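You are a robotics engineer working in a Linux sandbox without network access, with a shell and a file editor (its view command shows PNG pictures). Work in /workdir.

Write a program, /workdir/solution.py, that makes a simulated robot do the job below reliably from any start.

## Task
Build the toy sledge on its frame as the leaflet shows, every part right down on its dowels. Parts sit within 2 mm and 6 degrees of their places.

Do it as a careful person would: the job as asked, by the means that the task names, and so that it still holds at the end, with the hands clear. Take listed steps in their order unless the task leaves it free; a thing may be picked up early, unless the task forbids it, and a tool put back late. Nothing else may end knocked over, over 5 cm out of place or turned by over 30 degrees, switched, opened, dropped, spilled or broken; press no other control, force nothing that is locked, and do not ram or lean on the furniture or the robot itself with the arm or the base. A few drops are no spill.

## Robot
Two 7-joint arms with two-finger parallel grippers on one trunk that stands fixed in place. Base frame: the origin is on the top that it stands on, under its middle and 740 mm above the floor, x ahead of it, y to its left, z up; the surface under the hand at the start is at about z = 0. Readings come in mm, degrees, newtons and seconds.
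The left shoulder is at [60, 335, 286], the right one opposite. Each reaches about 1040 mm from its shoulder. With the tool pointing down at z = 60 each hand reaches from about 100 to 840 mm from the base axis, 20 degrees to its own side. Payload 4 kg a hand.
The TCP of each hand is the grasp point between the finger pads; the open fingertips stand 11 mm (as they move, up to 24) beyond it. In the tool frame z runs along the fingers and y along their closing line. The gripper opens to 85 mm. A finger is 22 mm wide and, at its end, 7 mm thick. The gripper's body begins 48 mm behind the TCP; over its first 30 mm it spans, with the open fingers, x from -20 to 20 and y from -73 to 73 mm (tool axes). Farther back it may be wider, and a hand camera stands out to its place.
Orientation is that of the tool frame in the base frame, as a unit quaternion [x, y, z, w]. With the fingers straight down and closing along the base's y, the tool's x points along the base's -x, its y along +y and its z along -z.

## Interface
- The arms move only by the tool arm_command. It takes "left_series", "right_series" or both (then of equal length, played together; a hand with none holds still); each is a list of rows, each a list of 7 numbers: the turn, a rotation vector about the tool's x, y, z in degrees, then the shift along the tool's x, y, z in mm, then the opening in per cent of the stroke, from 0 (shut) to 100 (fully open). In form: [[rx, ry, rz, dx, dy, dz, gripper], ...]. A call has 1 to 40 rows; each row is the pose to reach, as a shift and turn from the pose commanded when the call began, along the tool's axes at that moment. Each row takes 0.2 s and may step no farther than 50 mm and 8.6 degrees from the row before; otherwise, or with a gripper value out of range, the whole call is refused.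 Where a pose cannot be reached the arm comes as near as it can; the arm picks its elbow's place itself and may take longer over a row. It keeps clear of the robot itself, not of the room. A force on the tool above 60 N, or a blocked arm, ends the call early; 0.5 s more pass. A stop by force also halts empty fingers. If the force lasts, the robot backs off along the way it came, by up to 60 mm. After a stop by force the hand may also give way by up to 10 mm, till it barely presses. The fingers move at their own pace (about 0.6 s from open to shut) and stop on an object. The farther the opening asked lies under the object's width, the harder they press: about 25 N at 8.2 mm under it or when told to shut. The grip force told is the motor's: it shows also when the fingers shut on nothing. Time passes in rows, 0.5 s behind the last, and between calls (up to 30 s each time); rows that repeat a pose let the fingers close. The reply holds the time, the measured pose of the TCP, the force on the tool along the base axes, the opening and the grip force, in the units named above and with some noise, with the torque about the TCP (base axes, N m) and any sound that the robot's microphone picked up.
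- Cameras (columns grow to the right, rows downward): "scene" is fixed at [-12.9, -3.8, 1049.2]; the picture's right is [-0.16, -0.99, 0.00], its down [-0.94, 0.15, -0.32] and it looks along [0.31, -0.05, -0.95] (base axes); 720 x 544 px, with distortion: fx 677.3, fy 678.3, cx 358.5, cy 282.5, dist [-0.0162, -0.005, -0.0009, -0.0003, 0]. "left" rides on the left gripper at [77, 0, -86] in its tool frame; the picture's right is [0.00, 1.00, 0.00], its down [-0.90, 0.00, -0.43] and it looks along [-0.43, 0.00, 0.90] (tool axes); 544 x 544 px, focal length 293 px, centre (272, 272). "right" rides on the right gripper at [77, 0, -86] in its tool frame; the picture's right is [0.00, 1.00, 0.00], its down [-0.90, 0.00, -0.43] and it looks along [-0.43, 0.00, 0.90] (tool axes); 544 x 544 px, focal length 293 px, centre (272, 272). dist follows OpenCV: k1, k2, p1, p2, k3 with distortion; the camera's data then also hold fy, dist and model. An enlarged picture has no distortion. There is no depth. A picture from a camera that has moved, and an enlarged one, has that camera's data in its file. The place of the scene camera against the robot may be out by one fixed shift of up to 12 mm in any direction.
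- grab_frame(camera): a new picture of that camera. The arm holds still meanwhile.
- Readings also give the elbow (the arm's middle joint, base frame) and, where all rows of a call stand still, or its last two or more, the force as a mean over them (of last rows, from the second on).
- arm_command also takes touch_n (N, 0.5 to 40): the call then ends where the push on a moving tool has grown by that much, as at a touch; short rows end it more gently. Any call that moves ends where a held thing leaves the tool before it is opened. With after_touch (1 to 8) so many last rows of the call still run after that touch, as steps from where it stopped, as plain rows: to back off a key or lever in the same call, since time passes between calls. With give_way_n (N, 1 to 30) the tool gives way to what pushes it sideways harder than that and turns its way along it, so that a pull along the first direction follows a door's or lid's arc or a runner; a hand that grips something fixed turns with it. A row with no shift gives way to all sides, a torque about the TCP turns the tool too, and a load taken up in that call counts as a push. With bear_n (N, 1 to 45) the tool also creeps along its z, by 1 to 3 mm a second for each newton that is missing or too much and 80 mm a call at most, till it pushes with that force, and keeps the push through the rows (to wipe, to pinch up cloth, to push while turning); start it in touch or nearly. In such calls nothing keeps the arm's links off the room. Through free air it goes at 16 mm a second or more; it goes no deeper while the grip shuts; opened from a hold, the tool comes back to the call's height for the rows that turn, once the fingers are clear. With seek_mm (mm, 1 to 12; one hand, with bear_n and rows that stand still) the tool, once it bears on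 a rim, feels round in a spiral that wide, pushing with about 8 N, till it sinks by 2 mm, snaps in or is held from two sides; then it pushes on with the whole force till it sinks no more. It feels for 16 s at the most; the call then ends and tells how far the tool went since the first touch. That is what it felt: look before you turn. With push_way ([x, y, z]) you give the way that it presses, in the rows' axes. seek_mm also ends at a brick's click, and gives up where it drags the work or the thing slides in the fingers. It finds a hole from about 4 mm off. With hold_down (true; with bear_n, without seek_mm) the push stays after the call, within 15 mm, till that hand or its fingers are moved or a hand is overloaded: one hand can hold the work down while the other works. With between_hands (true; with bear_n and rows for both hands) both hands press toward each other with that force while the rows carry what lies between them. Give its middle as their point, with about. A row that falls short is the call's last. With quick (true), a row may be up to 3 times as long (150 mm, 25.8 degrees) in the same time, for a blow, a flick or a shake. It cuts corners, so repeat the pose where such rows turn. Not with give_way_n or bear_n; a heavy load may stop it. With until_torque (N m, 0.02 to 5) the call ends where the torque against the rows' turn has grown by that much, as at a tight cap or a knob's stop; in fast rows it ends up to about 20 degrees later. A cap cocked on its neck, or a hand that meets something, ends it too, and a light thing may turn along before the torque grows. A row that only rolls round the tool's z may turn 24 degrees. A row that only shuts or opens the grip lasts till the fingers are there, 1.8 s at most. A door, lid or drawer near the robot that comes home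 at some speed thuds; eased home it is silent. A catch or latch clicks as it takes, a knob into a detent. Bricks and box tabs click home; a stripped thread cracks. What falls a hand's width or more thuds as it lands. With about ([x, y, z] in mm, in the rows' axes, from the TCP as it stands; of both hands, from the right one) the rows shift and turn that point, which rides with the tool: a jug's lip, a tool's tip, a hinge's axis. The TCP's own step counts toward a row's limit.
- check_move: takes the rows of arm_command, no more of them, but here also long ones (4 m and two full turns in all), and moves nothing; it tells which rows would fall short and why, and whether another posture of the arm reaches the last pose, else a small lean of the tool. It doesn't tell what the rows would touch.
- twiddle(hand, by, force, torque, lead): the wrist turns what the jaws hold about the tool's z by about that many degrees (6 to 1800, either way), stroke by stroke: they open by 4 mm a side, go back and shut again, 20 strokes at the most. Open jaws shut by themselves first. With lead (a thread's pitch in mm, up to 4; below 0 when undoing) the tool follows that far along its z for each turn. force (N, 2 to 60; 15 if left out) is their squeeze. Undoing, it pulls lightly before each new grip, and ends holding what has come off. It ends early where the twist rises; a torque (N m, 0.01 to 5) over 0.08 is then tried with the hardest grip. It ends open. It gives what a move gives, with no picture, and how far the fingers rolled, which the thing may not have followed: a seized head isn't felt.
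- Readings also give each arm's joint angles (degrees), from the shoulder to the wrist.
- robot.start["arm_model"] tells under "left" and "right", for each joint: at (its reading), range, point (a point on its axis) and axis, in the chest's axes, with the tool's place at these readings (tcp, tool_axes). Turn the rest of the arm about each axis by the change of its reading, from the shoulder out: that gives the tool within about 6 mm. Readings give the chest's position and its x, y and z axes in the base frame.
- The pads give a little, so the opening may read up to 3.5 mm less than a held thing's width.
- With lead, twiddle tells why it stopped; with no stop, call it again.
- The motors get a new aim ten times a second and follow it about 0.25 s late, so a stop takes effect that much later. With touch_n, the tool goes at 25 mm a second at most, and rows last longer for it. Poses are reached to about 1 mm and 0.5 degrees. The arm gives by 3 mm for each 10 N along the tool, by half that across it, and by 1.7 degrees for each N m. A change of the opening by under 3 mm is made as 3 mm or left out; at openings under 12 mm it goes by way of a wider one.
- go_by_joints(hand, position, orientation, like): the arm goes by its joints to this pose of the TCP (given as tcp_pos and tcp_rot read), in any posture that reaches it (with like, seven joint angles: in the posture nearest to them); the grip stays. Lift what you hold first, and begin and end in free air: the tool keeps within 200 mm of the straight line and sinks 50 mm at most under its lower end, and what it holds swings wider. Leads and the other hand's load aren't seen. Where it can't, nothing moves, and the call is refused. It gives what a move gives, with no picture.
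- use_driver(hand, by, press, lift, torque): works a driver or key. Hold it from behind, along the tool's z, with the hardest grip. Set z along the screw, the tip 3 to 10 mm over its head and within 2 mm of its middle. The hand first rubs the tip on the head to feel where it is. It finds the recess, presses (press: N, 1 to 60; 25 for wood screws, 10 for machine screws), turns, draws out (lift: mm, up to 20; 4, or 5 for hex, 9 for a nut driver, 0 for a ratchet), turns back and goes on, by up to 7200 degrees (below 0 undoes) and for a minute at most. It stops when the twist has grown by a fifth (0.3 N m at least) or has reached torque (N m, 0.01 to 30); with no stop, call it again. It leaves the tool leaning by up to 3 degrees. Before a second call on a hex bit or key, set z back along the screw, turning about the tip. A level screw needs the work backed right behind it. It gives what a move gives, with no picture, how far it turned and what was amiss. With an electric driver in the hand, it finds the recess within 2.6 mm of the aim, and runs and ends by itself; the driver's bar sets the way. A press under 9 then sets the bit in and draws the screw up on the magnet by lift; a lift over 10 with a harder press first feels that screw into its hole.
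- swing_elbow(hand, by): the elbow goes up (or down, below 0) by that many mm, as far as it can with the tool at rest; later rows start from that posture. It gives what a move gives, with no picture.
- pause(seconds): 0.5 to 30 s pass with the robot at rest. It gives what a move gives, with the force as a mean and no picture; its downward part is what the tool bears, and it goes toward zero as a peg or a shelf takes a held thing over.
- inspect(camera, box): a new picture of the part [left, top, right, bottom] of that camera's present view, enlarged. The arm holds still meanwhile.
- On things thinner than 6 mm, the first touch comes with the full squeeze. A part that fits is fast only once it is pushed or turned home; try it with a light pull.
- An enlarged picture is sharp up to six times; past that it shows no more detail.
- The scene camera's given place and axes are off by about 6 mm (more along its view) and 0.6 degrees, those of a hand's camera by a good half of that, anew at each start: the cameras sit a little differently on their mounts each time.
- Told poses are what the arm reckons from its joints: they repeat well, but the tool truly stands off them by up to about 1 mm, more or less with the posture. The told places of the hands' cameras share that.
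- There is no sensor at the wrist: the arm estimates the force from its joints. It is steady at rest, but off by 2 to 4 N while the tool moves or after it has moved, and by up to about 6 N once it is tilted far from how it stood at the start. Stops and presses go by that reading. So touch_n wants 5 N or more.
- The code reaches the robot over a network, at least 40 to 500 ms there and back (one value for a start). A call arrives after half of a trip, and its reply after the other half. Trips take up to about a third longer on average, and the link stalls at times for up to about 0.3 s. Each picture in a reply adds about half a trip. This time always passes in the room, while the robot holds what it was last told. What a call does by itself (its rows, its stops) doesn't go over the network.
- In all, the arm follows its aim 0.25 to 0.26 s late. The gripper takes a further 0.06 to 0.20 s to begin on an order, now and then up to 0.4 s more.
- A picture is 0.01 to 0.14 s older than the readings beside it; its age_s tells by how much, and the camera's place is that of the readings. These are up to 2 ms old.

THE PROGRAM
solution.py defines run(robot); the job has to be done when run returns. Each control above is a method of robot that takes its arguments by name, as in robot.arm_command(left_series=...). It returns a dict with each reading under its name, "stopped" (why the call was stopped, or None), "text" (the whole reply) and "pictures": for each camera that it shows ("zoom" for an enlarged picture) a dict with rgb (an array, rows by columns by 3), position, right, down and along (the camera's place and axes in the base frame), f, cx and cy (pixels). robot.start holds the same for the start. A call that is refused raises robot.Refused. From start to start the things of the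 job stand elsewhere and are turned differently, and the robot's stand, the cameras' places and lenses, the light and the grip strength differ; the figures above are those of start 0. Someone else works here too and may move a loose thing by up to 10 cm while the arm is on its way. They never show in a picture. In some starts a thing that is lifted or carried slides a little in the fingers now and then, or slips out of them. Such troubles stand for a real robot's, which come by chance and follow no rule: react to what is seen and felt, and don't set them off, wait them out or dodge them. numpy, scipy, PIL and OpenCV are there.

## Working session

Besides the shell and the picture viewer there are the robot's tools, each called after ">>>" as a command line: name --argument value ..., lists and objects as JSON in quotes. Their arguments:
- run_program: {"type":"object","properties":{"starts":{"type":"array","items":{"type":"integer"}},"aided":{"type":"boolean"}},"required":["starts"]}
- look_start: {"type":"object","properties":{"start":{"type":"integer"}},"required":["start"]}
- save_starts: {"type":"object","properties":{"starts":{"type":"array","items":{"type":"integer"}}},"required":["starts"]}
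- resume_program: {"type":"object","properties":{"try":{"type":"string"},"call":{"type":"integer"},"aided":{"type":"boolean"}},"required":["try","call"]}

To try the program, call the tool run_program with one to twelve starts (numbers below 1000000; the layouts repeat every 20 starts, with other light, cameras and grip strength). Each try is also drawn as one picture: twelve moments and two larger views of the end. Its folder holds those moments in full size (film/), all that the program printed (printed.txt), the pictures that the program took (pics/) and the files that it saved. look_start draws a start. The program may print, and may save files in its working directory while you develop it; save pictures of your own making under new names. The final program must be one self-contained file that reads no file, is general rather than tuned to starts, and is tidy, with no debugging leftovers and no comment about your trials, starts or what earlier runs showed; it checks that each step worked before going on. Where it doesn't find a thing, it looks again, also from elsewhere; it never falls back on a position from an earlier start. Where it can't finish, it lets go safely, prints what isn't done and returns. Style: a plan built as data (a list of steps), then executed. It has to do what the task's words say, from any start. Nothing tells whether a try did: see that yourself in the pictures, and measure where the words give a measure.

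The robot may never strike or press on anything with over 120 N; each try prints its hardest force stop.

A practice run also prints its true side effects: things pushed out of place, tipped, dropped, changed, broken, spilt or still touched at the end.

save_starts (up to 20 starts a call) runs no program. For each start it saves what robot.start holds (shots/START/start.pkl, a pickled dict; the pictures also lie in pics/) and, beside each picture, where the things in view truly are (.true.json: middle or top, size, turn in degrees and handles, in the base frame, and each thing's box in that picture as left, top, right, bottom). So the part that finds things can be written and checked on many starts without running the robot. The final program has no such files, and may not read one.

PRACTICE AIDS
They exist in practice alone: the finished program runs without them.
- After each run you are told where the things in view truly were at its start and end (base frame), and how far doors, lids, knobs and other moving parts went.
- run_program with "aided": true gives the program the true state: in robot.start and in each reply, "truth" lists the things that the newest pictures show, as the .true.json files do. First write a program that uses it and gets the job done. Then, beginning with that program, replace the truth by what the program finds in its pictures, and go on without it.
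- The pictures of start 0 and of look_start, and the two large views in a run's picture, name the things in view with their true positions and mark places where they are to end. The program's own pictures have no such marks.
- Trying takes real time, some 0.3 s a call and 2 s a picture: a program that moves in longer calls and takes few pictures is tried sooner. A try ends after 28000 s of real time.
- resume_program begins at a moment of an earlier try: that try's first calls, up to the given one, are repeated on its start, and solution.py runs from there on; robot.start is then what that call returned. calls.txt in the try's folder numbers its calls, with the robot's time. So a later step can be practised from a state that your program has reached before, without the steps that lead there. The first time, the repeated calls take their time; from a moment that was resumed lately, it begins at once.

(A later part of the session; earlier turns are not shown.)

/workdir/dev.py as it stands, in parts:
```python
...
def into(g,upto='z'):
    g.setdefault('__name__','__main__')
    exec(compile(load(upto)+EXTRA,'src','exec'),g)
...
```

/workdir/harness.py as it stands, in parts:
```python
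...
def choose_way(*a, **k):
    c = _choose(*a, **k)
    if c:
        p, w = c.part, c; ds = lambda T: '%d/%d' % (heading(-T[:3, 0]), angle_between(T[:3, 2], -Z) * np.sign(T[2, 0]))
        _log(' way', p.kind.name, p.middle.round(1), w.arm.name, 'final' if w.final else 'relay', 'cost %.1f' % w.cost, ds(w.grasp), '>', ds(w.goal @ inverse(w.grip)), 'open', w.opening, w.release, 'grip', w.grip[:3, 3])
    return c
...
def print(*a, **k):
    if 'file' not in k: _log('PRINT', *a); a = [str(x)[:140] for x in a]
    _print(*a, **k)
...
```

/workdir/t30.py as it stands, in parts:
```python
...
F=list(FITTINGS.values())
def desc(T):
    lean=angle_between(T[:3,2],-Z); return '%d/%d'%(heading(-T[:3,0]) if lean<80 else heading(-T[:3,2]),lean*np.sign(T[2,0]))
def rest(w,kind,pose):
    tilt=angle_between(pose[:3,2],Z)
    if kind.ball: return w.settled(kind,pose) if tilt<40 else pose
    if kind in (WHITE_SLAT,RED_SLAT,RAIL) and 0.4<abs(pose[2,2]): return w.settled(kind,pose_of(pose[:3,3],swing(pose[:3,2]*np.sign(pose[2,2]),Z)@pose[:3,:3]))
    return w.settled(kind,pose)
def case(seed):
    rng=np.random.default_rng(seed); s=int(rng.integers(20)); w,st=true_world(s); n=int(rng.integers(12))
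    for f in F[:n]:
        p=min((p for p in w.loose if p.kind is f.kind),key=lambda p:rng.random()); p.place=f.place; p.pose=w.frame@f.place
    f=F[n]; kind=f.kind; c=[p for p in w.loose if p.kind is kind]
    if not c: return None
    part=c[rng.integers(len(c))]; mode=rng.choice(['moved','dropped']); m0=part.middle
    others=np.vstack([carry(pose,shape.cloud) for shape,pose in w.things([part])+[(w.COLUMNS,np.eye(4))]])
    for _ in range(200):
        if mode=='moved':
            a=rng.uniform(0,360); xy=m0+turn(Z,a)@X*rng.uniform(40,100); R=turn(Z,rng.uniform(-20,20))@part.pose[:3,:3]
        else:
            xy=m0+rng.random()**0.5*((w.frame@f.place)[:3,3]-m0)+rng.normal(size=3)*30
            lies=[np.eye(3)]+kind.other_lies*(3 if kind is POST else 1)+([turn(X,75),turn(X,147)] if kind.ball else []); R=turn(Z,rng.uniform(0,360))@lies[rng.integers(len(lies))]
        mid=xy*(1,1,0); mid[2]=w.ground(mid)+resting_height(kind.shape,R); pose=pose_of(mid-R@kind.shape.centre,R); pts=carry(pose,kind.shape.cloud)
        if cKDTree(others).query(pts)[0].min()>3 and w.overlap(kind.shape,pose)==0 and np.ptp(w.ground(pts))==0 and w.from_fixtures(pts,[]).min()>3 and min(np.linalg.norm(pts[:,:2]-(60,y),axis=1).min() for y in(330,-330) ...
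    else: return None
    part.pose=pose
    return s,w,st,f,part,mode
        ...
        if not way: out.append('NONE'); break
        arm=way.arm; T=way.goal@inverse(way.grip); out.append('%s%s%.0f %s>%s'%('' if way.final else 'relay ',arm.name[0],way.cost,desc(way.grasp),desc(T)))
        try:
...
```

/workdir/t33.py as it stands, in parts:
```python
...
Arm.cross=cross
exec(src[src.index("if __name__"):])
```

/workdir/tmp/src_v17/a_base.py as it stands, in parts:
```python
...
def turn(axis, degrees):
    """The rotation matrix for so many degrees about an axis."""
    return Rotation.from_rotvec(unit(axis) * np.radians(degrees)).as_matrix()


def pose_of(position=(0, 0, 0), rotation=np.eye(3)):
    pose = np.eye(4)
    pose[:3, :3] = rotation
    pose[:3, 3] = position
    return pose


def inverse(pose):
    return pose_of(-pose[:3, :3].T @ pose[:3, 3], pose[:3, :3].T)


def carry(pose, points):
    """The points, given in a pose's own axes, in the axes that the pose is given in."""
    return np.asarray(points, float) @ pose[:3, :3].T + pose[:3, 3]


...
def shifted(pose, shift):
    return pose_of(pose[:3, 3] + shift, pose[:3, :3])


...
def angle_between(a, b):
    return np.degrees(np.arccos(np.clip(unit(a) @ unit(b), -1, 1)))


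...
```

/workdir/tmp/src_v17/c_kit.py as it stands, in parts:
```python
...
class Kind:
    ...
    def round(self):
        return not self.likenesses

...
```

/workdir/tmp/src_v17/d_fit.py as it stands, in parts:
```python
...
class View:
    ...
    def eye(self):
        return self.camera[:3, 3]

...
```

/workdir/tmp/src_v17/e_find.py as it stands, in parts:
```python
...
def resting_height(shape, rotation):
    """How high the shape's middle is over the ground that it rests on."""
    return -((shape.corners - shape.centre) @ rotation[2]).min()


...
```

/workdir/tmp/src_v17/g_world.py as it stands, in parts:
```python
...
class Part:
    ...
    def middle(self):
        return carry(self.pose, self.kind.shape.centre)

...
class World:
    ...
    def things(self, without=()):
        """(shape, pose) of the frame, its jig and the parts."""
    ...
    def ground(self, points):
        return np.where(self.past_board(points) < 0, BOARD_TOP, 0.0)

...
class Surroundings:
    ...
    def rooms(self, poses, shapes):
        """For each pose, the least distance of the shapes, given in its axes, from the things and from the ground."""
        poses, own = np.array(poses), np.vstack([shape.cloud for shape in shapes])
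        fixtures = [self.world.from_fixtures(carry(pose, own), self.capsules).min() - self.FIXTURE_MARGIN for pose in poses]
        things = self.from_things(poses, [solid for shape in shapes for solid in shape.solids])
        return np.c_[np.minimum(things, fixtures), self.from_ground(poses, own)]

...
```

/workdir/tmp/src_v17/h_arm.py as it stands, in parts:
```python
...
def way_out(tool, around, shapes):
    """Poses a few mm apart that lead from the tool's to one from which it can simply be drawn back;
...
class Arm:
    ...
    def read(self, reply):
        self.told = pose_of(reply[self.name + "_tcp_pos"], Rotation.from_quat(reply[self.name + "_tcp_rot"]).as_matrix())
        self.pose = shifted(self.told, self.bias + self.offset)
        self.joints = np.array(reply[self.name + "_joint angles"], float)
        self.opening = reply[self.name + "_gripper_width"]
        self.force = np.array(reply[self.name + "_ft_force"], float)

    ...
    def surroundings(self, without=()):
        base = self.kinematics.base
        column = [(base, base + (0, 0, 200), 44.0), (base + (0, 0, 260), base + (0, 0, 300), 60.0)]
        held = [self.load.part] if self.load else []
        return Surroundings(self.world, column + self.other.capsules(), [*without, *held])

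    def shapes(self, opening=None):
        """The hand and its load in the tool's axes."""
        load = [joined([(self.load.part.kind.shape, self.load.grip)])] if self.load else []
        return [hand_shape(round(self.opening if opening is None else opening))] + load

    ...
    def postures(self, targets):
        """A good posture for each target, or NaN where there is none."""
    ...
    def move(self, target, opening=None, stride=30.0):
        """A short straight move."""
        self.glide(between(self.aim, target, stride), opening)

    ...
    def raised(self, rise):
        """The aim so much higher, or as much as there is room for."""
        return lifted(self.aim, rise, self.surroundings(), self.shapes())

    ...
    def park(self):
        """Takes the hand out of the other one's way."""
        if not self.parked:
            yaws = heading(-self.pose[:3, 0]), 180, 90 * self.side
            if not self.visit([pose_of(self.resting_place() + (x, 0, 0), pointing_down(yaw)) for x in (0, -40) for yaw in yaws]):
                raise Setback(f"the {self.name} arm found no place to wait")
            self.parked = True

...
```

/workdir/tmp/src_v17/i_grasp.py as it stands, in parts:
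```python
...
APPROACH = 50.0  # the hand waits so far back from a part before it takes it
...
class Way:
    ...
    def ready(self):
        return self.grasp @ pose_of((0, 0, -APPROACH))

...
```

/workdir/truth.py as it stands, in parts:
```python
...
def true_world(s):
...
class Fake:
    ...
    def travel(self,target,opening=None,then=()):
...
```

>>> run_program --starts '[21,24,25,28,34,36]' --aided true

```text
start 21: the program ran to its end; ended at 1351 s after 478 calls; force stops 0; side effects: none; picture: runs/020_start21/film.png
truly, at the start (base frame, mm): deck slat middle [515.0, 346.0, 14.0], turned -85.0 degrees; deck slat middle [311.0, 263.0, 14.0], turned 154.0 degrees; deck slat middle [422.0, 406.0, 14.0], turned 88.0 degrees; turned post middle [313.0, -162.0, 39.0], turned 38.0 degrees; turned post middle [206.0, -180.0, 39.0], turned 47.0 degrees; turned post middle [273.0, -186.0, 39.0], turned 15.0 degrees; turned post middle [249.0, -361.0, 30.0], turned 169.0 degrees; side rail middle [326.0, -263.0, 14.0], turned 104.0 degrees; side rail middle [539.0, -304.0, 12.0], turned 3.0 degrees; back rest middle [375.0, 400.0, 30.0], turned -75.0 degrees; glitter knob middle [327.0, -123.0, 19.0], turned 115.0 degrees; glitter knob middle [396.0, -311.0, 19.0], turned -14.0 degrees; sledge frame middle [414.0, 64.0, 45.0], turned -90.0 degrees; sledge kit board middle [364.0, 66.0, 9.0], turned -90.0 degrees; sledge leaflet middle [652.0, 78.0, 133.0], turned -90.0 degrees
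truly, at the end (base frame, mm): deck slat middle [414.0, 77.0, 62.0], turned -90.0 degrees; deck slat middle [378.0, 77.0, 62.0], turned 90.0 degrees; deck slat middle [450.0, 76.0, 62.0], turned 90.0 degrees; turned post middle [451.0, 132.0, 96.0], turned 23.0 degrees; turned post middle [450.0, 20.0, 96.0], turned 98.0 degrees; turned post middle [378.0, 133.0, 96.0], turned -30.0 degrees; turned post middle [378.0, 21.0, 96.0], turned -56.0 degrees; side rail middle [378.0, 77.0, 112.0], turned 90.0 degrees; side rail middle [450.0, 77.0, 112.0], turned 90.0 degrees; back rest middle [414.0, 133.0, 137.0], turned 0.0 degrees; glitter knob middle [450.0, 20.0, 127.0], turned 166.0 degrees; glitter knob middle [378.0, 21.0, 127.0], turned 87.0 degrees; red velvet cloth middle [348.0, -456.0, 20.0], its own corners [[415.0, -507.0, 2.0], [376.0, -415.0, 0.0], [349.0, -345.0, 0.0], [281.0, -446.0, 2.0]], 17% lying open; green t-shirt middle [383.0, 603.0, 32.0], its own corners (two of the hem, then the upper outer ends) [[378.0, 682.0, 1.0], [387.0, 610.0, 1.0], [285.0, 554.0, 1.0], [460.0, 658.0, 1.0]], the middle of its top edge [361.0, 519.0, 5.0], 20% lying open; sledge frame middle [414.0, 65.0, 45.0], turned -90.0 degrees
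fit the front left post: DROP post row 6 of 15
fit the right rail: DROP side rail row 16 of 27
fit the back rest: DROP back rest row 10 of 14
fit the left knob: DROP knob row 10 of 11
fit the right knob: DROP knob row 10 of 12
The sledge is built.
sim 1351 s, real 2967 s, 144 pictures

start 24: the program ran to its end; ended at 936 s after 420 calls; force stops 0; side effects: none; picture: runs/020_start24/film.png
truly, at the start (base frame, mm): deck slat middle [337.0, 236.0, 14.0], turned -90.0 degrees; deck slat middle [290.0, 250.0, 14.0], turned -100.0 degrees; deck slat middle [423.0, 198.0, 14.0], turned -84.0 degrees; turned post middle [220.0, -202.0, 39.0], turned 70.0 degrees; turned post middle [277.0, -427.0, 39.0], turned 19.0 degrees; turned post middle [276.0, -259.0, 39.0], turned -96.0 degrees; turned post middle [230.0, -291.0, 39.0], turned -88.0 degrees; side rail middle [354.0, -304.0, 14.0], turned -90.0 degrees; side rail middle [413.0, -332.0, 14.0], turned 88.0 degrees; back rest middle [509.0, 301.0, 30.0], turned -143.0 degrees; glitter knob middle [516.0, -261.0, 19.0], turned -117.0 degrees; glitter knob middle [472.0, -392.0, 19.0], turned -138.0 degrees; sledge frame middle [414.0, -36.0, 45.0], turned -90.0 degrees; sledge kit board middle [364.0, -34.0, 9.0], turned -90.0 degrees; sledge leaflet middle [669.0, -116.0, 133.0], turned -89.0 degrees; green t-shirt middle [383.0, 503.0, 32.0], its own corners (two of the hem, then the upper outer ends) [[378.0, 582.0, 1.0], [387.0, 510.0, 1.0], [285.0, 454.0, 1.0], [460.0, 558.0, 1.0]], the middle of its top edge [361.0, 419.0, 5.0], 20% lying open
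truly, at the end (base frame, mm): deck slat middle [415.0, -24.0, 62.0], turned -90.0 degrees; deck slat middle [379.0, -24.0, 62.0], turned -90.0 degrees; deck slat middle [451.0, -23.0, 62.0], turned -90.0 degrees; turned post middle [451.0, -79.0, 96.0], turned 2.0 degrees; turned post middle [451.0, 32.0, 96.0], turned 155.0 degrees; turned post middle [379.0, 33.0, 96.0], turned -6.0 degrees; turned post middle [379.0, -79.0, 96.0], turned -132.0 degrees; side rail middle [379.0, -23.0, 112.0], turned -90.0 degrees; side rail middle [451.0, -23.0, 112.0], turned 90.0 degrees; back rest middle [415.0, 33.0, 137.0], turned 180.0 degrees; glitter knob middle [379.0, -79.0, 127.0], turned 6.0 degrees; glitter knob middle [451.0, -79.0, 127.0], turned -136.0 degrees; green t-shirt middle [383.0, 503.0, 32.0], its own corners (two of the hem, then the upper outer ends) [[378.0, 582.0, 1.0], [387.0, 510.0, 1.0], [285.0, 454.0, 1.0], [460.0, 558.0, 1.0]], the middle of its top edge [361.0, 419.0, 5.0], 20% lying open; red velvet cloth middle [348.0, -556.0, 20.0], its own corners [[416.0, -607.0, 2.0], [376.0, -515.0, 0.0], [349.0, -445.0, 0.0], [281.0, -546.0, 2.0]], 17% lying open
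fit the front left post: DROP post row 5 of 13
fit the right rail: DROP side rail row 7 of 13
fit the back rest: DROP back rest row 8 of 11
fit the left knob: DROP knob row 4 of 9
The sledge is built.
sim 936 s, real 2284 s, 122 pictures

start 25: the program ran to its end; ended at 1868 s after 642 calls; force stops 0; side effects: none; picture: runs/020_start25/film.png
truly, at the start (base frame, mm): deck slat middle [337.0, 336.0, 14.0], turned -90.0 degrees; deck slat middle [279.0, 336.0, 14.0], turned -90.0 degrees; deck slat middle [395.0, 336.0, 14.0], turned -90.0 degrees; turned post middle [168.0, -104.0, 30.0], turned -121.0 degrees; turned post middle [305.0, -222.0, 39.0], turned -135.0 degrees; turned post middle [258.0, -295.0, 39.0], turned -60.0 degrees; turned post middle [201.0, -341.0, 30.0], turned 31.0 degrees; side rail middle [508.0, -194.0, 14.0], turned -2.0 degrees; side rail middle [395.0, -157.0, 14.0], turned 98.0 degrees; back rest middle [468.0, 431.0, 30.0], turned -49.0 degrees; glitter knob middle [395.0, -318.0, 19.0], turned -119.0 degrees; glitter knob middle [515.0, -290.0, 19.0], turned 29.0 degrees; green t-shirt middle [383.0, 603.0, 32.0], its own corners (two of the hem, then the upper outer ends) [[378.0, 682.0, 1.0], [387.0, 610.0, 1.0], [285.0, 554.0, 1.0], [460.0, 658.0, 1.0]], the middle of its top edge [361.0, 519.0, 5.0], 20% lying open; sledge frame middle [414.0, 64.0, 45.0], turned -90.0 degrees; sledge kit board middle [364.0, 66.0, 9.0], turned -90.0 degrees; sledge leaflet middle [656.0, 54.0, 133.0], turned -94.0 degrees
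truly, at the end (base frame, mm): deck slat middle [415.0, 78.0, 62.0], turned -90.0 degrees; deck slat middle [379.0, 78.0, 62.0], turned -90.0 degrees; deck slat middle [451.0, 77.0, 62.0], turned -90.0 degrees; turned post middle [451.0, 133.0, 96.0], turned -62.0 degrees; turned post middle [378.0, 133.0, 96.0], turned -75.0 degrees; turned post middle [451.0, 21.0, 96.0], turned 45.0 degrees; turned post middle [379.0, 21.0, 96.0], turned 1.0 degrees; side rail middle [451.0, 77.0, 112.0], turned 90.0 degrees; side rail middle [378.0, 77.0, 112.0], turned 90.0 degrees; back rest middle [415.0, 133.0, 137.0], turned 0.0 degrees; glitter knob middle [379.0, 22.0, 127.0], turned -8.0 degrees; glitter knob middle [451.0, 21.0, 127.0], turned 0.0 degrees; red velvet cloth middle [348.0, -456.0, 20.0], its own corners [[415.0, -507.0, 2.0], [376.0, -415.0, 0.0], [349.0, -345.0, 0.0], [281.0, -446.0, 2.0]], 17% lying open; green t-shirt middle [383.0, 603.0, 32.0], its own corners (two of the hem, then the upper outer ends) [[378.0, 682.0, 1.0], [387.0, 610.0, 1.0], [285.0, 554.0, 1.0], [460.0, 658.0, 1.0]], the middle of its top edge [361.0, 519.0, 5.0], 20% lying open; sledge frame middle [415.0, 65.0, 45.0], turned -90.0 degrees
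fit the left slat: the fingers did not close on it
fit the left rail: DROP side rail row 5 of 12
fit the right rail: DROP side rail row 8 of 11
fit the back rest: DROP back rest row 9 of 12
fit the left knob: DROP knob row 5 of 12
fit the left knob: the right arm did not get where it was sent (stopped in row 3 (right hand): the held thing left the tool; the commanded p
fit the left knob: it does not go onto its dowels
fit the right knob: DROP knob row 16 of 31
fit the right knob: the right arm could not change its posture
fit the right knob: it has slid too far in the fingers
The sledge is built.
sim 1868 s, real 4312 s, 188 pictures

start 28: the program ran to its end; ended at 1637 s after 590 calls; force stops 0; side effects: none; picture: runs/020_start28/film.png
truly, at the start (base frame, mm): deck slat middle [355.0, 236.0, 14.0], turned -94.0 degrees; deck slat middle [188.0, 169.0, 12.0], turned 152.0 degrees; deck slat middle [395.0, 236.0, 14.0], turned -90.0 degrees; turned post middle [224.0, -182.0, 39.0], turned 31.0 degrees; turned post middle [288.0, -381.0, 39.0], turned -61.0 degrees; turned post middle [164.0, -273.0, 30.0], turned -124.0 degrees; turned post middle [232.0, -349.0, 39.0], turned 47.0 degrees; side rail middle [338.0, -357.0, 14.0], turned 81.0 degrees; side rail middle [507.0, -286.0, 14.0], turned -10.0 degrees; back rest middle [495.0, 240.0, 30.0], turned -176.0 degrees; glitter knob middle [479.0, -391.0, 19.0], turned -48.0 degrees; glitter knob middle [363.0, -244.0, 19.0], turned -40.0 degrees; sledge frame middle [414.0, -36.0, 45.0], turned -90.0 degrees; sledge leaflet middle [654.0, -37.0, 133.0], turned -89.0 degrees; sledge kit board middle [364.0, -34.0, 9.0], turned -90.0 degrees; red velvet cloth middle [348.0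, -556.0, 20.0], its own corners [[416.0, -607.0, 2.0], [376.0, -515.0, 0.0], [349.0, -445.0, 0.0], [281.0, -546.0, 2.0]], 17% lying open
truly, at the end (base frame, mm): deck slat middle [414.0, -23.0, 62.0], turned -90.0 degrees; deck slat middle [378.0, -23.0, 62.0], turned 90.0 degrees; deck slat middle [450.0, -23.0, 62.0], turned -90.0 degrees; turned post middle [378.0, 33.0, 96.0], turned -31.0 degrees; turned post middle [450.0, 33.0, 96.0], turned -75.0 degrees; turned post middle [450.0, -79.0, 96.0], turned -168.0 degrees; turned post middle [378.0, -79.0, 96.0], turned 35.0 degrees; side rail middle [378.0, -23.0, 112.0], turned 90.0 degrees; side rail middle [450.0, -23.0, 112.0], turned 90.0 degrees; back rest middle [414.0, 33.0, 137.0], turned 0.0 degrees; glitter knob middle [450.0, -79.0, 127.0], turned -47.0 degrees; glitter knob middle [378.0, -79.0, 127.0], turned 5.0 degrees; green t-shirt middle [383.0, 503.0, 32.0], its own corners (two of the hem, then the upper outer ends) [[378.0, 582.0, 1.0], [387.0, 510.0, 1.0], [285.0, 454.0, 1.0], [460.0, 558.0, 1.0]], the middle of its top edge [361.0, 419.0, 5.0], 20% lying open; red velvet cloth middle [348.0, -556.0, 20.0], its own corners [[416.0, -607.0, 2.0], [376.0, -515.0, 0.0], [349.0, -445.0, 0.0], [281.0, -546.0, 2.0]], 17% lying open
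fit the middle slat: DROP white slat row 11 of 12
fit the left rail: DROP side rail row 10 of 19
fit the right rail: DROP side rail row 12 of 15
fit the right rail: the fingers did not close on it
fit the back rest: DROP back rest row 9 of 10
fit the right knob: DROP knob row 4 of 10
fit the right knob: it does not go onto its dowels
fit the right knob: it has slid too far in the fingers
The sledge is built.
sim 1636 s, real 4403 s, 166 pictures

start 34: the program ran to its end; ended at 1736 s after 551 calls; force stops 0; side effects: none; picture: runs/020_start34/film.png
truly, at the start (base frame, mm): deck slat middle [291.0, 213.0, 14.0], turned 83.0 degrees; deck slat middle [193.0, 105.0, 14.0], turned 109.0 degrees; deck slat middle [345.0, 186.0, 14.0], turned -90.0 degrees; turned post middle [158.0, -283.0, 39.0], turned 178.0 degrees; turned post middle [28.0, -404.0, 30.0], turned 99.0 degrees; turned post middle [184.0, -447.0, 39.0], turned 69.0 degrees; turned post middle [238.0, -322.0, 39.0], turned -103.0 degrees; side rail middle [280.0, -375.0, 14.0], turned -93.0 degrees; side rail middle [373.0, -324.0, 14.0], turned 93.0 degrees; back rest middle [450.0, 269.0, 30.0], turned 119.0 degrees; glitter knob middle [455.0, -378.0, 19.0], turned -60.0 degrees; glitter knob middle [436.0, -461.0, 19.0], turned 174.0 degrees; sledge leaflet middle [613.0, -88.0, 133.0], turned -91.0 degrees; sledge frame middle [364.0, -86.0, 45.0], turned -90.0 degrees; sledge kit board middle [314.0, -84.0, 9.0], turned -90.0 degrees
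truly, at the end (base frame, mm): deck slat middle [364.0, -73.0, 62.0], turned 90.0 degrees; deck slat middle [328.0, -73.0, 62.0], turned 90.0 degrees; deck slat middle [400.0, -73.0, 62.0], turned -90.0 degrees; turned post middle [400.0, -129.0, 96.0], turned 103.0 degrees; turned post middle [328.0, -129.0, 96.0], turned -157.0 degrees; turned post middle [328.0, -17.0, 96.0], turned 30.0 degrees; turned post middle [400.0, -17.0, 96.0], turned -126.0 degrees; side rail middle [401.0, -73.0, 112.0], turned -90.0 degrees; side rail middle [328.0, -73.0, 112.0], turned 90.0 degrees; back rest middle [364.0, -17.0, 137.0], turned -180.0 degrees; glitter knob middle [328.0, -129.0, 127.0], turned 137.0 degrees; glitter knob middle [401.0, -129.0, 127.0], turned -158.0 degrees; green t-shirt middle [333.0, 453.0, 32.0], its own corners (two of the hem, then the upper outer ends) [[328.0, 532.0, 1.0], [337.0, 460.0, 1.0], [235.0, 404.0, 1.0], [410.0, 508.0, 1.0]], the middle of its top edge [311.0, 369.0, 5.0], 20% lying open; red velvet cloth middle [298.0, -606.0, 20.0], its own corners [[366.0, -657.0, 2.0], [326.0, -565.0, 0.0], [299.0, -495.0, 0.0], [231.0, -596.0, 2.0]], 17% lying open; sledge frame middle [364.0, -85.0, 45.0], turned -90.0 degrees; sledge kit board middle [314.0, -84.0, 9.0], turned -90.0 degrees
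fit the rear left post: DROP post row 12 of 13
fit the rear right post: DROP post row 10 of 17
fit the left rail: DROP side rail row 11 of 13
fit the right rail: the right arm did not get where it was sent (stopped in row 1 (right hand): the held thing left the tool; the commanded 
fit the right rail: DROP side rail row 5 of 11
fit the back rest: DROP back rest row 20 of 20
fit the back rest: the left arm found no clear way
fit the left knob: DROP knob row 3 of 11
fit the right knob: DROP knob row 10 of 18
The sledge is built.
sim 1736 s, real 4000 s, 160 pictures

start 36: the program ran to its end; ended at 1810 s after 524 calls; force stops 0; side effects: none; picture: runs/020_start36/film.png
truly, at the start (base frame, mm): deck slat middle [287.0, 286.0, 14.0], turned -90.0 degrees; deck slat middle [145.0, 214.0, 12.0], turned -83.0 degrees; deck slat middle [345.0, 286.0, 14.0], turned -90.0 degrees; turned post middle [131.0, -177.0, 30.0], turned 70.0 degrees; turned post middle [133.0, -402.0, 30.0], turned -87.0 degrees; turned post middle [53.0, -239.0, 30.0], turned 61.0 degrees; turned post middle [92.0, -216.0, 30.0], turned -31.0 degrees; side rail middle [277.0, -308.0, 14.0], turned -139.0 degrees; side rail middle [374.0, -246.0, 14.0], turned 75.0 degrees; back rest middle [413.0, 345.0, 30.0], turned -67.0 degrees; glitter knob middle [280.0, -124.0, 19.0], turned 109.0 degrees; glitter knob middle [454.0, -339.0, 19.0], turned -161.0 degrees; sledge frame middle [364.0, 14.0, 45.0], turned -90.0 degrees; sledge kit board middle [314.0, 16.0, 9.0], turned -90.0 degrees; sledge leaflet middle [612.0, 50.0, 133.0], turned -90.0 degrees
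truly, at the end (base frame, mm): deck slat middle [365.0, 26.0, 62.0], turned -90.0 degrees; deck slat middle [329.0, 26.0, 62.0], turned 90.0 degrees; deck slat middle [400.0, 26.0, 62.0], turned -90.0 degrees; turned post middle [400.0, 83.0, 96.0], turned -20.0 degrees; turned post middle [328.0, 82.0, 96.0], turned 76.0 degrees; turned post middle [401.0, -30.0, 96.0], turned 121.0 degrees; turned post middle [329.0, -30.0, 96.0], turned 176.0 degrees; side rail middle [329.0, 26.0, 112.0], turned -90.0 degrees; side rail middle [400.0, 27.0, 112.0], turned 91.0 degrees; back rest middle [364.0, 82.0, 137.0], turned 1.0 degrees; glitter knob middle [370.0, -49.0, 20.0], turned 35.0 degrees; glitter knob middle [401.0, -30.0, 127.0], turned -160.0 degrees; green t-shirt middle [333.0, 553.0, 32.0], its own corners (two of the hem, then the upper outer ends) [[328.0, 632.0, 1.0], [337.0, 560.0, 1.0], [235.0, 504.0, 1.0], [410.0, 608.0, 1.0]], the middle of its top edge [311.0, 469.0, 5.0], 20% lying open; red velvet cloth middle [298.0, -506.0, 20.0], its own corners [[366.0, -557.0, 2.0], [326.0, -465.0, 0.0], [299.0, -395.0, 0.0], [231.0, -496.0, 2.0]], 17% lying open
fit the middle slat: the fingers did not close on it
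fit the rear left post: DROP post row 9 of 18
fit the front right post: the left arm could not change its posture
fit the right rail: DROP side rail row 7 of 15
fit the back rest: DROP back rest row 16 of 19
fit the left knob: DROP knob row 5 of 12
fit the right knob: DROP knob row 16 of 17
fit the right knob: no hand can take it as it lies
fit the right knob: no hand can take it as it lies
fit the right knob: no hand can take it as it lies
Not done: fit the right knob; take the hands clear
sim 1810 s, real 4162 s, 161 pictures
```

```bash
cd /workdir; for s in 25 28; do echo == $s; grep -E "PRINT|  way |pinpoint|lower ->" runs/020_start$s/dev.txt | cut -c1-150 | awk '/DROP knob/{f=1} f' | head -70; done
```

```text
== 25
 995.3 c370 PRINT fit the left knob: DROP knob row 5 of 12
1020.4 c380  pinpoint True knob [ 576.5 -258.5   11.3] tilt 74
1044.7 c387  pinpoint True knob [ 394.8 -319.4   18.7] tilt 0
1073.5 c394  pinpoint True knob [ 576.2 -258.2   11.3] tilt 74
1073.5 c394  way knob [ 394.8 -319.4   18.7] right final cost 1.5 -75/14 > -75/15 open 40.0 34.0 grip [ 0.    0.   18.71]
1096.6 c400  pinpoint True knob [ 394.5 -319.6   18.7] tilt 0
1096.6 c400  way knob [ 394.5 -319.6   18.7] right final cost 0.8 -75/14 > -75/15 open 40.0 34.0 grip [ 0.    0.   18.71]
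1112.1 c405 PRINT fit the left knob: the right arm did not get where it was sent (stopped in row 3 (right hand): the held thing left the tool; the com
1128.2 c414  pinpoint True knob [ 458.8 -365.9   10.5] tilt 112
1161.7 c422  pinpoint True knob [ 575.9 -258.5   11.3] tilt 74
1192.8 c430  pinpoint True knob [ 458.7 -365.9   10.5] tilt 112
1192.8 c430  way knob [ 575.9 -258.5   11.3] right final cost 6.8 145/14 > 105/-58 open 40.0 34.0 grip [-0.   -0.   18.71]
1210.7 c434  pinpoint True knob [ 576.7 -258.4   11.3] tilt 74
1210.7 c434  way knob [ 576.7 -258.4   11.3] right final cost 6.6 145/14 > 105/-58 open 40.0 34.0 grip [ 0.    0.   18.71]
1240.9 c446 lower -> False
1248.4 c452 lower -> False
1256.2 c458 lower -> False
1263.7 c464 lower -> False
1271.2 c470 lower -> False
1272.3 c471 PRINT fit the left knob: it does not go onto its dowels
1298.5 c484  pinpoint True knob [ 383.7 -196.    20.3] tilt 74
1319.1 c490  pinpoint True knob [ 458.7 -366.2   10.5] tilt 112
1319.1 c490  way knob [ 383.7 -196.    20.3] right final cost 7.1 84/14 > 105/-58 open 40.0 34.0 grip [ 0.    0.   18.71]
1336.3 c494  pinpoint True knob [ 383.9 -196.1   20.3] tilt 74
1336.3 c494  way knob [ 383.9 -196.1   20.3] right final cost 6.8 84/14 > 105/-58 open 40.0 34.0 grip [ 0.    0.   18.71]
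1363.0 c505 lower -> True
1391.9 c519  pinpoint True knob [ 458.8 -365.9   10.5] tilt 112
1391.9 c519  way knob [ 458.8 -365.9   10.5] right relay cost 20.5 3/0 > 63/44 open 40.0 34.0 grip [ 0.    0.   18.71]
1425.4 c523  pinpoint True knob [ 458.6 -366.6   10.5] tilt 112
1425.4 c523  way knob [ 458.6 -366.6   10.5] right relay cost 20.2 2/0 > 122/44 open 40.0 34.0 grip [ 0.    0.   18.71]
1489.2 c540  pinpoint True knob [ 385.1 -195.9   20.3] tilt 74
1489.2 c540  way knob [ 385.1 -195.9   20.3] right final cost 7.4 -57/14 > 98/-58 open 40.0 34.0 grip [ 0.    0.   18.71]
1514.5 c544  pinpoint True knob [ 385.1 -195.7   20.3] tilt 74
1514.5 c544  way knob [ 385.1 -195.7   20.3] right final cost 7.1 -57/14 > 98/-58 open 40.0 34.0 grip [ 0.    0.   18.71]
1548.9 c551 PRINT fit the right knob: DROP knob row 16 of 31
1566.8 c560  pinpoint True knob [245.1 -51.4  19.5] tilt 112
1587.2 c566  pinpoint True knob [245.3 -51.4  19.5] tilt 112
1587.2 c566  way knob [245.3 -51.4  19.5] right final cost 15.5 106/-29 > -64/82 open 40.0 29.0 grip [ 0.    0.   18.71]
1624.4 c572  pinpoint True knob [245.3 -51.6  19.5] tilt 112
1624.4 c572  way knob [245.3 -51.6  19.5] right final cost 14.9 106/-29 > -64/82 open 40.0 29.0 grip [-0.   -0.   18.71]
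1663.2 c577 PRINT fit the right knob: the right arm could not change its posture
1693.7 c591  pinpoint True knob [ 385.3 -195.2   19.5] tilt 112
1693.7 c591  way knob [ 385.3 -195.2   19.5] right final cost 11.0 -166/-39 > -67/71 open 40.0 34.0 grip [ 2.5   0.   18.71]
1708.4 c595  pinpoint True knob [ 384.9 -195.1   19.5] tilt 112
1708.4 c595  way knob [ 384.9 -195.1   19.5] right final cost 10.4 -166/-39 > -67/71 open 40.0 34.0 grip [ 2.5   0.   18.71]
1731.3 c603 PRINT fit the right knob: it has slid too far in the fingers
1765.8 c617  pinpoint True knob [ 384.9 -195.3   19.5] tilt 112
1765.8 c617  way knob [ 384.9 -195.3   19.5] right final cost 13.2 13/39 > 98/-71 open 40.0 34.0 grip [-2.5   0.   18.71]
1800.5 c621  pinpoint True knob [ 384.6 -195.5   19.5] tilt 112
1800.5 c621  way knob [ 384.6 -195.5   19.5] right final cost 12.6 13/39 > 98/-71 open 40.0 34.0 grip [-2.5  -0.   18.71]
1854.7 c633 lower -> True
1867.5 c641 PRINT The sledge is built.
1867.5 c641 PRINT sim 1868 s, real 4312 s, 188 pictures
== 28
1344.9 c465 PRINT fit the right knob: DROP knob row 4 of 10
1365.5 c475  pinpoint True knob [ 335.3 -294.4   18.7] tilt 0
1388.8 c482  pinpoint True knob [ 335.4 -294.5   18.7] tilt 0
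1388.8 c482  way knob [ 335.4 -294.5   18.7] right final cost 2.5 -14/14 > -75/14 open 40.0 34.0 grip [ 0.    0.   18.71]
1402.5 c486  pinpoint True knob [ 335.3 -294.5   18.7] tilt 0
1402.5 c486  way knob [ 335.3 -294.5   18.7] right final cost 2.0 -14/14 > -75/14 open 40.0 34.0 grip [ 0.   -0.   18.71]
1430.8 c498 lower -> False
1439.4 c504 lower -> False
1447.4 c510 lower -> False
1455.4 c516 lower -> False
1463.6 c522 lower -> False
1464.8 c523 PRINT fit the right knob: it does not go onto its dowels
1498.0 c537  pinpoint True knob [ 385.5 -233.9   20.3] tilt 74
1498.0 c537  way knob [ 385.5 -233.9   20.3] right final cost 8.0 145/-14 > -64/58 open 40.0 34.0 grip [ 0.   -0.   18.71]
1519.7 c542  pinpoint True knob [ 385.  -233.9   20.3] tilt 74
1519.7 c542  way knob [ 385.  -233.9   20.3] right final cost 7.3 145/-14 > -64/58 open 40.0 34.0 grip [-0.    0.   18.71]
1545.3 c550 PRINT fit the right knob: it has slid too far in the fingers
1577.9 c565  pinpoint True knob [ 387.9 -233.3   18.7] tilt 0
1577.9 c565  way knob [ 387.9 -233.3   18.7] right final cost 1.0 90/14 > 89/15 open 40.0 34.0 grip [ 0.   -0.   18.71]
1590.8 c569  pinpoint True knob [ 387.9 -233.    18.7] tilt 0
1590.8 c569  way knob [ 387.9 -233.    18.7] right final cost 1.0 90/14 > 89/15 open 40.0 34.0 grip [ 0.   -0.   18.71]
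1622.0 c582 lower -> True
1636.5 c590 PRINT The sledge is built.
1636.5 c590 PRINT sim 1636 s, real 4403 s, 166 pictures
```

```bash
cd /workdir; python3 - <<'E'
import dev; dev.into(globals()); exec(open('truth.py').read())
for s in range(20):
    w,st=true_world(s)
    print(s, w.frame[:2,3].round(), [ (p.kind.name[:2], p.middle[:2].round().astype(int).tolist(), int(min(np.linalg.norm(p.middle[:2]-(60,y)) for y in (330,-330))), int(angle_between(p.pose[:3,2],Z))) for p in w.loose if min(np.linalg.norm(p.middle[:2]-(60,y)) for y in (330,-330,0))<150])
E
cat > t36.py <<'E'
import sys
src=open('t30.py').read()
exec(src[:src.index("def case")])
def case(seed):
    rng=np.random.default_rng(seed); s=int(rng.integers(20)); w,st=true_world(s); n=3+int(rng.integers(4))
    for f in F[:n]:
        c=[p for p in w.loose if p.kind is f.kind]
        if not c: return None
        p=min(c,key=lambda p:rng.random()); p.place=f.place; p.pose=w.frame@f.place
    f=F[n]; kind=f.kind; c=[p for p in w.loose if p.kind is kind]
    if not c: return None
    part=c[0]
    others=np.vstack([carry(pose,shape.cloud) for shape,pose in w.things([part])+[(w.COLUMNS,np.eye(4))]])
    for _ in range(2000):
        xy=np.array([60,-330,0])+turn(Z,rng.uniform(0,360))@X*rng.uniform(70,150)
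        loc=carry(inverse(w.board),xy)
        if loc[1]<-290 or not 100<loc[0]<420: continue
        R=turn(Z,rng.uniform(0,360))@(np.eye(3) if rng.random()<0.6 else kind.other_lies[0])
        mid=xy*(1,1,0); mid[2]=w.ground(mid)+resting_height(kind.shape,R); pose=pose_of(mid-R@kind.shape.centre,R); pts=carry(pose,kind.shape.cloud)
        if cKDTree(others).query(pts)[0].min()>10 and np.ptp(w.ground(pts))==0 and np.linalg.norm(pts[:,:2]-(60,-330),axis=1).min()>60: break
    else: return None
    part.pose=pose
    return s,w,st,f,part,'near'
for seed in eval(sys.argv[1]):
    c=case(seed)
    if not c: continue
    s,w,st,f,part,mode=c; kind=f.kind
    r=Fake(st); arms=[Arm(r,n,w) for n in('left','right')]; arms[0].other,arms[1].other=arms[1],arms[0]
    for a in arms: a.park()
    out=['%s d%d tilt %d'%(part.middle[:2].round(),np.linalg.norm(part.middle[:2]-(60,-330)),angle_between(part.pose[:3,2],Z))]; t00=time.time(); ok=False
    for tries in range(6):
        way=choose_way(arms,[part],f.place,f.rise)
        if not way: out.append('NONE'); break
        arm=way.arm; T=way.goal@inverse(way.grip); out.append('%s%s%.0f %s>%s'%('' if way.final else 'relay ',arm.name[0],way.cost,desc(way.grasp),desc(T)))
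        try:
            arm.other.park()
            arm.travel(way.ready,way.opening,[way.grasp]); arm.move(way.grasp,way.hold.width); arm.load=way; arm.move(arm.raised(way.lift))
            arm.travel(shifted(T,(f.rise+12 if way.final else 20)*Z),then=[T]); arm.move(T,way.release); arm.load=None
            part.pose=way.goal if way.final else rest(w,kind,way.goal)
            arm.move(T@pose_of((0,0,-APPROACH)))
            if way.final: part.place=f.place; arm.park(); ok=True; break
        except Setback as e:
            out.append('!'+str(e)[-22:]+(' LOADED' if arm.load else '')); w.failures.append(way.grasp)
            if arm.load: break
    print('ok  ' if ok else 'FAIL',seed,'L%d'%s,' | '.join(out),'%.0fs'%(time.time()-t00),flush=True)
E
(timeout 560 python3 t36.py "range(0,100,2)" > tmp/a.txt 2>&1 &); timeout 560 python3 t36.py "range(1,100,2)" > tmp/b.txt 2>&1; cat tmp/a.txt tmp/b.txt
```

```text
0 [414. -23.] []
1 [414.  77.] []
2 [414.  27.] [('po', [162, -333], 102, 90)]
3 [364.  27.] [('po', [107, -211], 127, 0), ('po', [178, -267], 133, 0)]
4 [414. -23.] []
5 [414.  77.] [('po', [168, -104], 250, 0), ('po', [201, -341], 141, 0)]
6 [364.  27.] [('po', [144, -414], 118, 90), ('po', [199, -340], 139, 0)]
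7 [414.  77.] [('po', [90, -217], 116, 0)]
8 [414. -23.] [('po', [164, -273], 118, 0)]
9 [414. -23.] []
10 [414.  77.] []
11 [364.  27.] [('po', [127, -239], 113, 0), ('po', [171, -393], 127, 0)]
12 [414. -23.] []
13 [364.  27.] []
14 [364. -73.] [('po', [158, -283], 108, 0), ('po', [28, -404], 80, 0)]
15 [364.  27.] [('po', [169, -268], 125, 0), ('po', [114, -196], 144, 0)]
16 [364.  27.] [('re', [145, 214], 143, 21), ('po', [53, -239], 91, 0), ('po', [92, -216], 118, 0)]
17 [414. -23.] [('po', [131, -368], 80, 0)]
18 [414. -23.] [('po', [155, -259], 118, 0)]
19 [414. 177.] [('po', [138, -252], 110, 0)]
ok   0 L17 [ 105. -387.] d72 tilt 0 | r15 135/-39>112/-39 151s
ok   2 L16 [  41. -209.] d122 tilt 0 | r7 74/39>157/39 31s
ok   4 L14 [ 112. -223.] d118 tilt 90 | relay l32 -106/0>-76/0 | l11 -76/50>-104/-40 78s
ok   6 L8 [ 143. -304.] d86 tilt 0 | r8 29/50>144/50 17s
ok   8 L14 [ 119. -249.] d99 tilt 0 | r7 29/39>137/39 54s
ok   10 L15 [  81. -193.] d138 tilt 90 | l14 110/14>14/-75 52s
ok   12 L12 [ 104. -385.] d70 tilt 0 | r11 -30/59>150/59 69s
ok   14 L3 [  76. -209.] d122 tilt 0 | r7 60/39>145/39 16s
ok   16 L10 [ 130. -226.] d125 tilt 90 | r11 165/-39>-44/50 9s
ok   1 L9 [ 128. -254.] d102 tilt 0 | r7 74/39>121/40 10s
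ok   3 L16 [ 129. -221.] d128 tilt 0 | r8 74/39>139/39 41s
```

```bash
cd /workdir; sed -i "s/        if not way: out.append('NONE'); break/        if len(sys.argv)>2: print(out,way and way.cost,round(time.time()-t00),flush=True)\n        if not way: out.append('NONE'); break/" t36.py; (timeout 575 python3 t36.py "range(18,100,2)" > tmp/a.txt 2>&1 &); timeout 575 python3 t36.py "[5,7,9,11,13,15]" v 2>&1 | cut -c1-250; cat tmp/a.txt
```

```text
['[  27. -397.] d74 tilt 0'] 13.692949470925994 117
['[  27. -397.] d74 tilt 0', 'r14 29/-39>114/-39', '!arm found no clear way'] 21.69294947092599 263
['[  27. -397.] d74 tilt 0', 'r14 29/-39>114/-39', '!arm found no clear way', 'r22 29/-39>114/-39', '!arm found no clear way'] 25.46964354102426 405
['[  27. -397.] d74 tilt 0', 'r14 29/-39>114/-39', '!arm found no clear way', 'r22 29/-39>114/-39', '!arm found no clear way', 'relay r25 29/-39>89/-40', '!arm found no clear way'] 25.507161440437407 559
ok   18 L17 [ 128. -264.] d95 tilt 90 | relay r33 -4/40>115/40 | l14 -154/-14>-150/75 151s
ok   20 L17 [ 126. -297.] d74 tilt 90 | relay l32 -158/-30>-128/-30 | l10 140/-29>-119/60 117s
ok   22 L15 [ 163. -296.] d108 tilt 0 | r7 74/39>151/39 24s
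ok   24 L7 [ 153. -277.] d107 tilt 90 | relay l34 -106/-15>103/-15 | l10 -166/-14>-120/75 50s
ok   26 L17 [ 110. -231.] d110 tilt 90 | l14 123/29>14/-60 73s
ok   28 L13 [ 118. -252.] d97 tilt 90 | r11 79/59>119/-30 62s
ok   30 L2 [ 125. -401.] d96 tilt 0 | r7 -14/39>140/40 17s
ok   32 L17 [ 166. -232.] d144 tilt 90 | r11 -82/-39>134/50 32s
```

```bash
cd /workdir; cat > t37.py <<'E'
import sys
src=open('t36.py').read()
exec(src[:src.index("for seed in eval")])
s33=open('t33.py').read()
exec(s33[s33.index("_cross="):s33.index("exec(src[src.index")])
s,w,st,f,part,mode=case(int(sys.argv[1]))
r=Fake(st); arms=[Arm(r,n,w) for n in('left','right')]; arms[0].other,arms[1].other=arms[1],arms[0]
for a in arms: a.park()
import cProfile,pstats
pr=cProfile.Profile(); pr.enable()
way=choose_way(arms,[part],f.place,f.rise); arm=way.arm
pr.disable(); pstats.Stats(pr).sort_stats('cumtime').print_stats(22)
print(s,way.ready[:3,3],desc(way.ready),arm.postures([way.ready,way.grasp]))
around=arm.surroundings(); shapes=arm.shapes(way.opening)
print('room',around.rooms([way.ready,way.grasp],shapes)); p=way_out(way.ready,around,shapes); print(len(p),p[-1][:3,3])
try: arm.travel(way.ready,way.opening,[way.grasp]); print('got there')
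except Setback as e: print(e)
E
timeout 580 python3 t37.py 5 2>&1 | cut -c1-220
```

```text
         6333360 function calls (6332426 primitive calls) in 110.913 seconds

   Ordered by: cumulative time
   List reduced from 283 to 22 due to restriction <22>

   ncalls  tottime  percall  cumtime  percall filename:lineno(function)
        1    0.003    0.003  110.912  110.912 src:1756(choose_way)
        4    0.014    0.003  110.787   27.697 src:1711(best_way)
     3584    0.743    0.000   93.626    0.026 src:1144(rooms)
       16    0.087    0.005   87.618    5.476 src:1662(takings)
      789    0.173    0.000   74.288    0.094 src:1643(opening_for)
    19737    3.498    0.000   68.773    0.003 src:1103(from_fixtures)
   196762   31.490    0.000   52.843    0.000 src:998(segment_distances)
   381162   23.913    0.000   23.913    0.000 {method 'reduce' of 'numpy.ufunc' objects}
       10    0.006    0.001   22.374    2.237 src:1686(deliver)
       31    0.001    0.000   20.903    0.674 src:1656(can_withdraw)
3350/2416    0.007    0.000   20.501    0.008 {built-in method builtins.all}
       41    0.000    0.000   20.254    0.494 src:1706(<genexpr>)
       31    0.026    0.001   19.889    0.642 src:1207(way_out)
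     3612    8.384    0.002   18.525    0.005 src:1124(from_things)
      103    0.003    0.000   17.009    0.165 src:1210(rooms)
       42    0.015    0.000   10.186    0.243 src:1356(postures)
       76    0.473    0.006    9.334    0.123 src:928(solve)
    60181    3.078    0.000    7.154    0.000 src:121(distance)
     3666    1.346    0.000    6.837    0.002 src:1140(from_ground)
    69107    0.247    0.000    6.475    0.000 {method 'max' of 'numpy.ndarray' objects}


13 [  -9.72 -418.1    77.15] 29/-39 [[-124.05   38.33   25.    133.99  -19.18   53.49   17.23]
 [-141.61   43.76    0.    139.31   -8.98   36.97    0.75]]
room [[18.89 54.08]
 [ 3.07 15.77]]
1 [  -9.72 -418.1    77.15]
 cross fail right False [ 360.  -440.1  270. ] 0/0 -> [  -9.72 -418.1    77.15] 29/-39 [  -9.    4.   12.  110.   -1.   66. -158.] target posture [[-124.   38.   25.  134.  -19.   53.   17.]]
   leeway [1.39] starts [(array([ 360., -440.,  270.]), True), (array([ 360., -440.,  301.]), True)]
   ends [(array([ -16., -422.,  103.]), True, True), (array([ -25., -427.,  143.]), True, True), (array([ -37., -434.,  198.]), True, True), (array([ -61., -448.,  303.]), True, True)]
    1 1 [  27   27   27    6  -31  -63  -88 -105 -111 -102  -79  -46   -5   27   27]
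    2 5 [  27   27   27   27   10  -20  -52  -79  -99 -111 -112 -100  -77  -48  -12   27   27   27   27   27   27]
    2 5 [  27   27   27   27   27   27   23    8   -7  -23  -37  -48  -56  -62  -80  -93 -101 -105 -102  -93  -84  -69  -57  -45  -27   -3   27   27   27   27   27   27]
the right arm found no clear way
```

```bash
cd /workdir && ls && wc -l src/*.py && cat build.sh
```

```text
build.sh
bundle.py
dev.py
drops.py
drops2.py
ed.py
exp.py
harness.py
lg.sh
pics
runs
shots
solution.py
src
start0
t1.py
t10.py
t11.py
t12.py
t13.py
t14.py
t15.py
t16.py
t17.py
t18.py
t19.py
t2.py
t20.py
t21.py
t22.py
t23.py
t24.py
t25.py
t26.py
t27.py
t28.py
t29.py
t3.py
t30.py
t31.py
t32.py
t33.py
t34.py
t35.py
t36.py
t37.py
t4.py
t5.py
t6.py
t7.py
t8.py
t9.py
tmp
truth.py
   100 src/a_base.py
   115 src/b_shapes.py
   145 src/c_kit.py
   289 src/d_fit.py
   217 src/e_find.py
    84 src/f_kin.py
   203 src/g_world.py
   413 src/h_arm.py
   206 src/i_grasp.py
   245 src/j_look.py
   331 src/k_job.py
  2348 total
#!/bin/sh
# ./build.sh [dev]
cd /workdir
if [ "$1" = dev ]; then cat src/*.py harness.py $2 > solution.py; else cat src/*.py > solution.py; fi
python3 -c "import ast;ast.parse(open('/workdir/solution.py').read())" && (python3 -m pyflakes solution.py 2>/dev/null; wc -l solution.py)
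```

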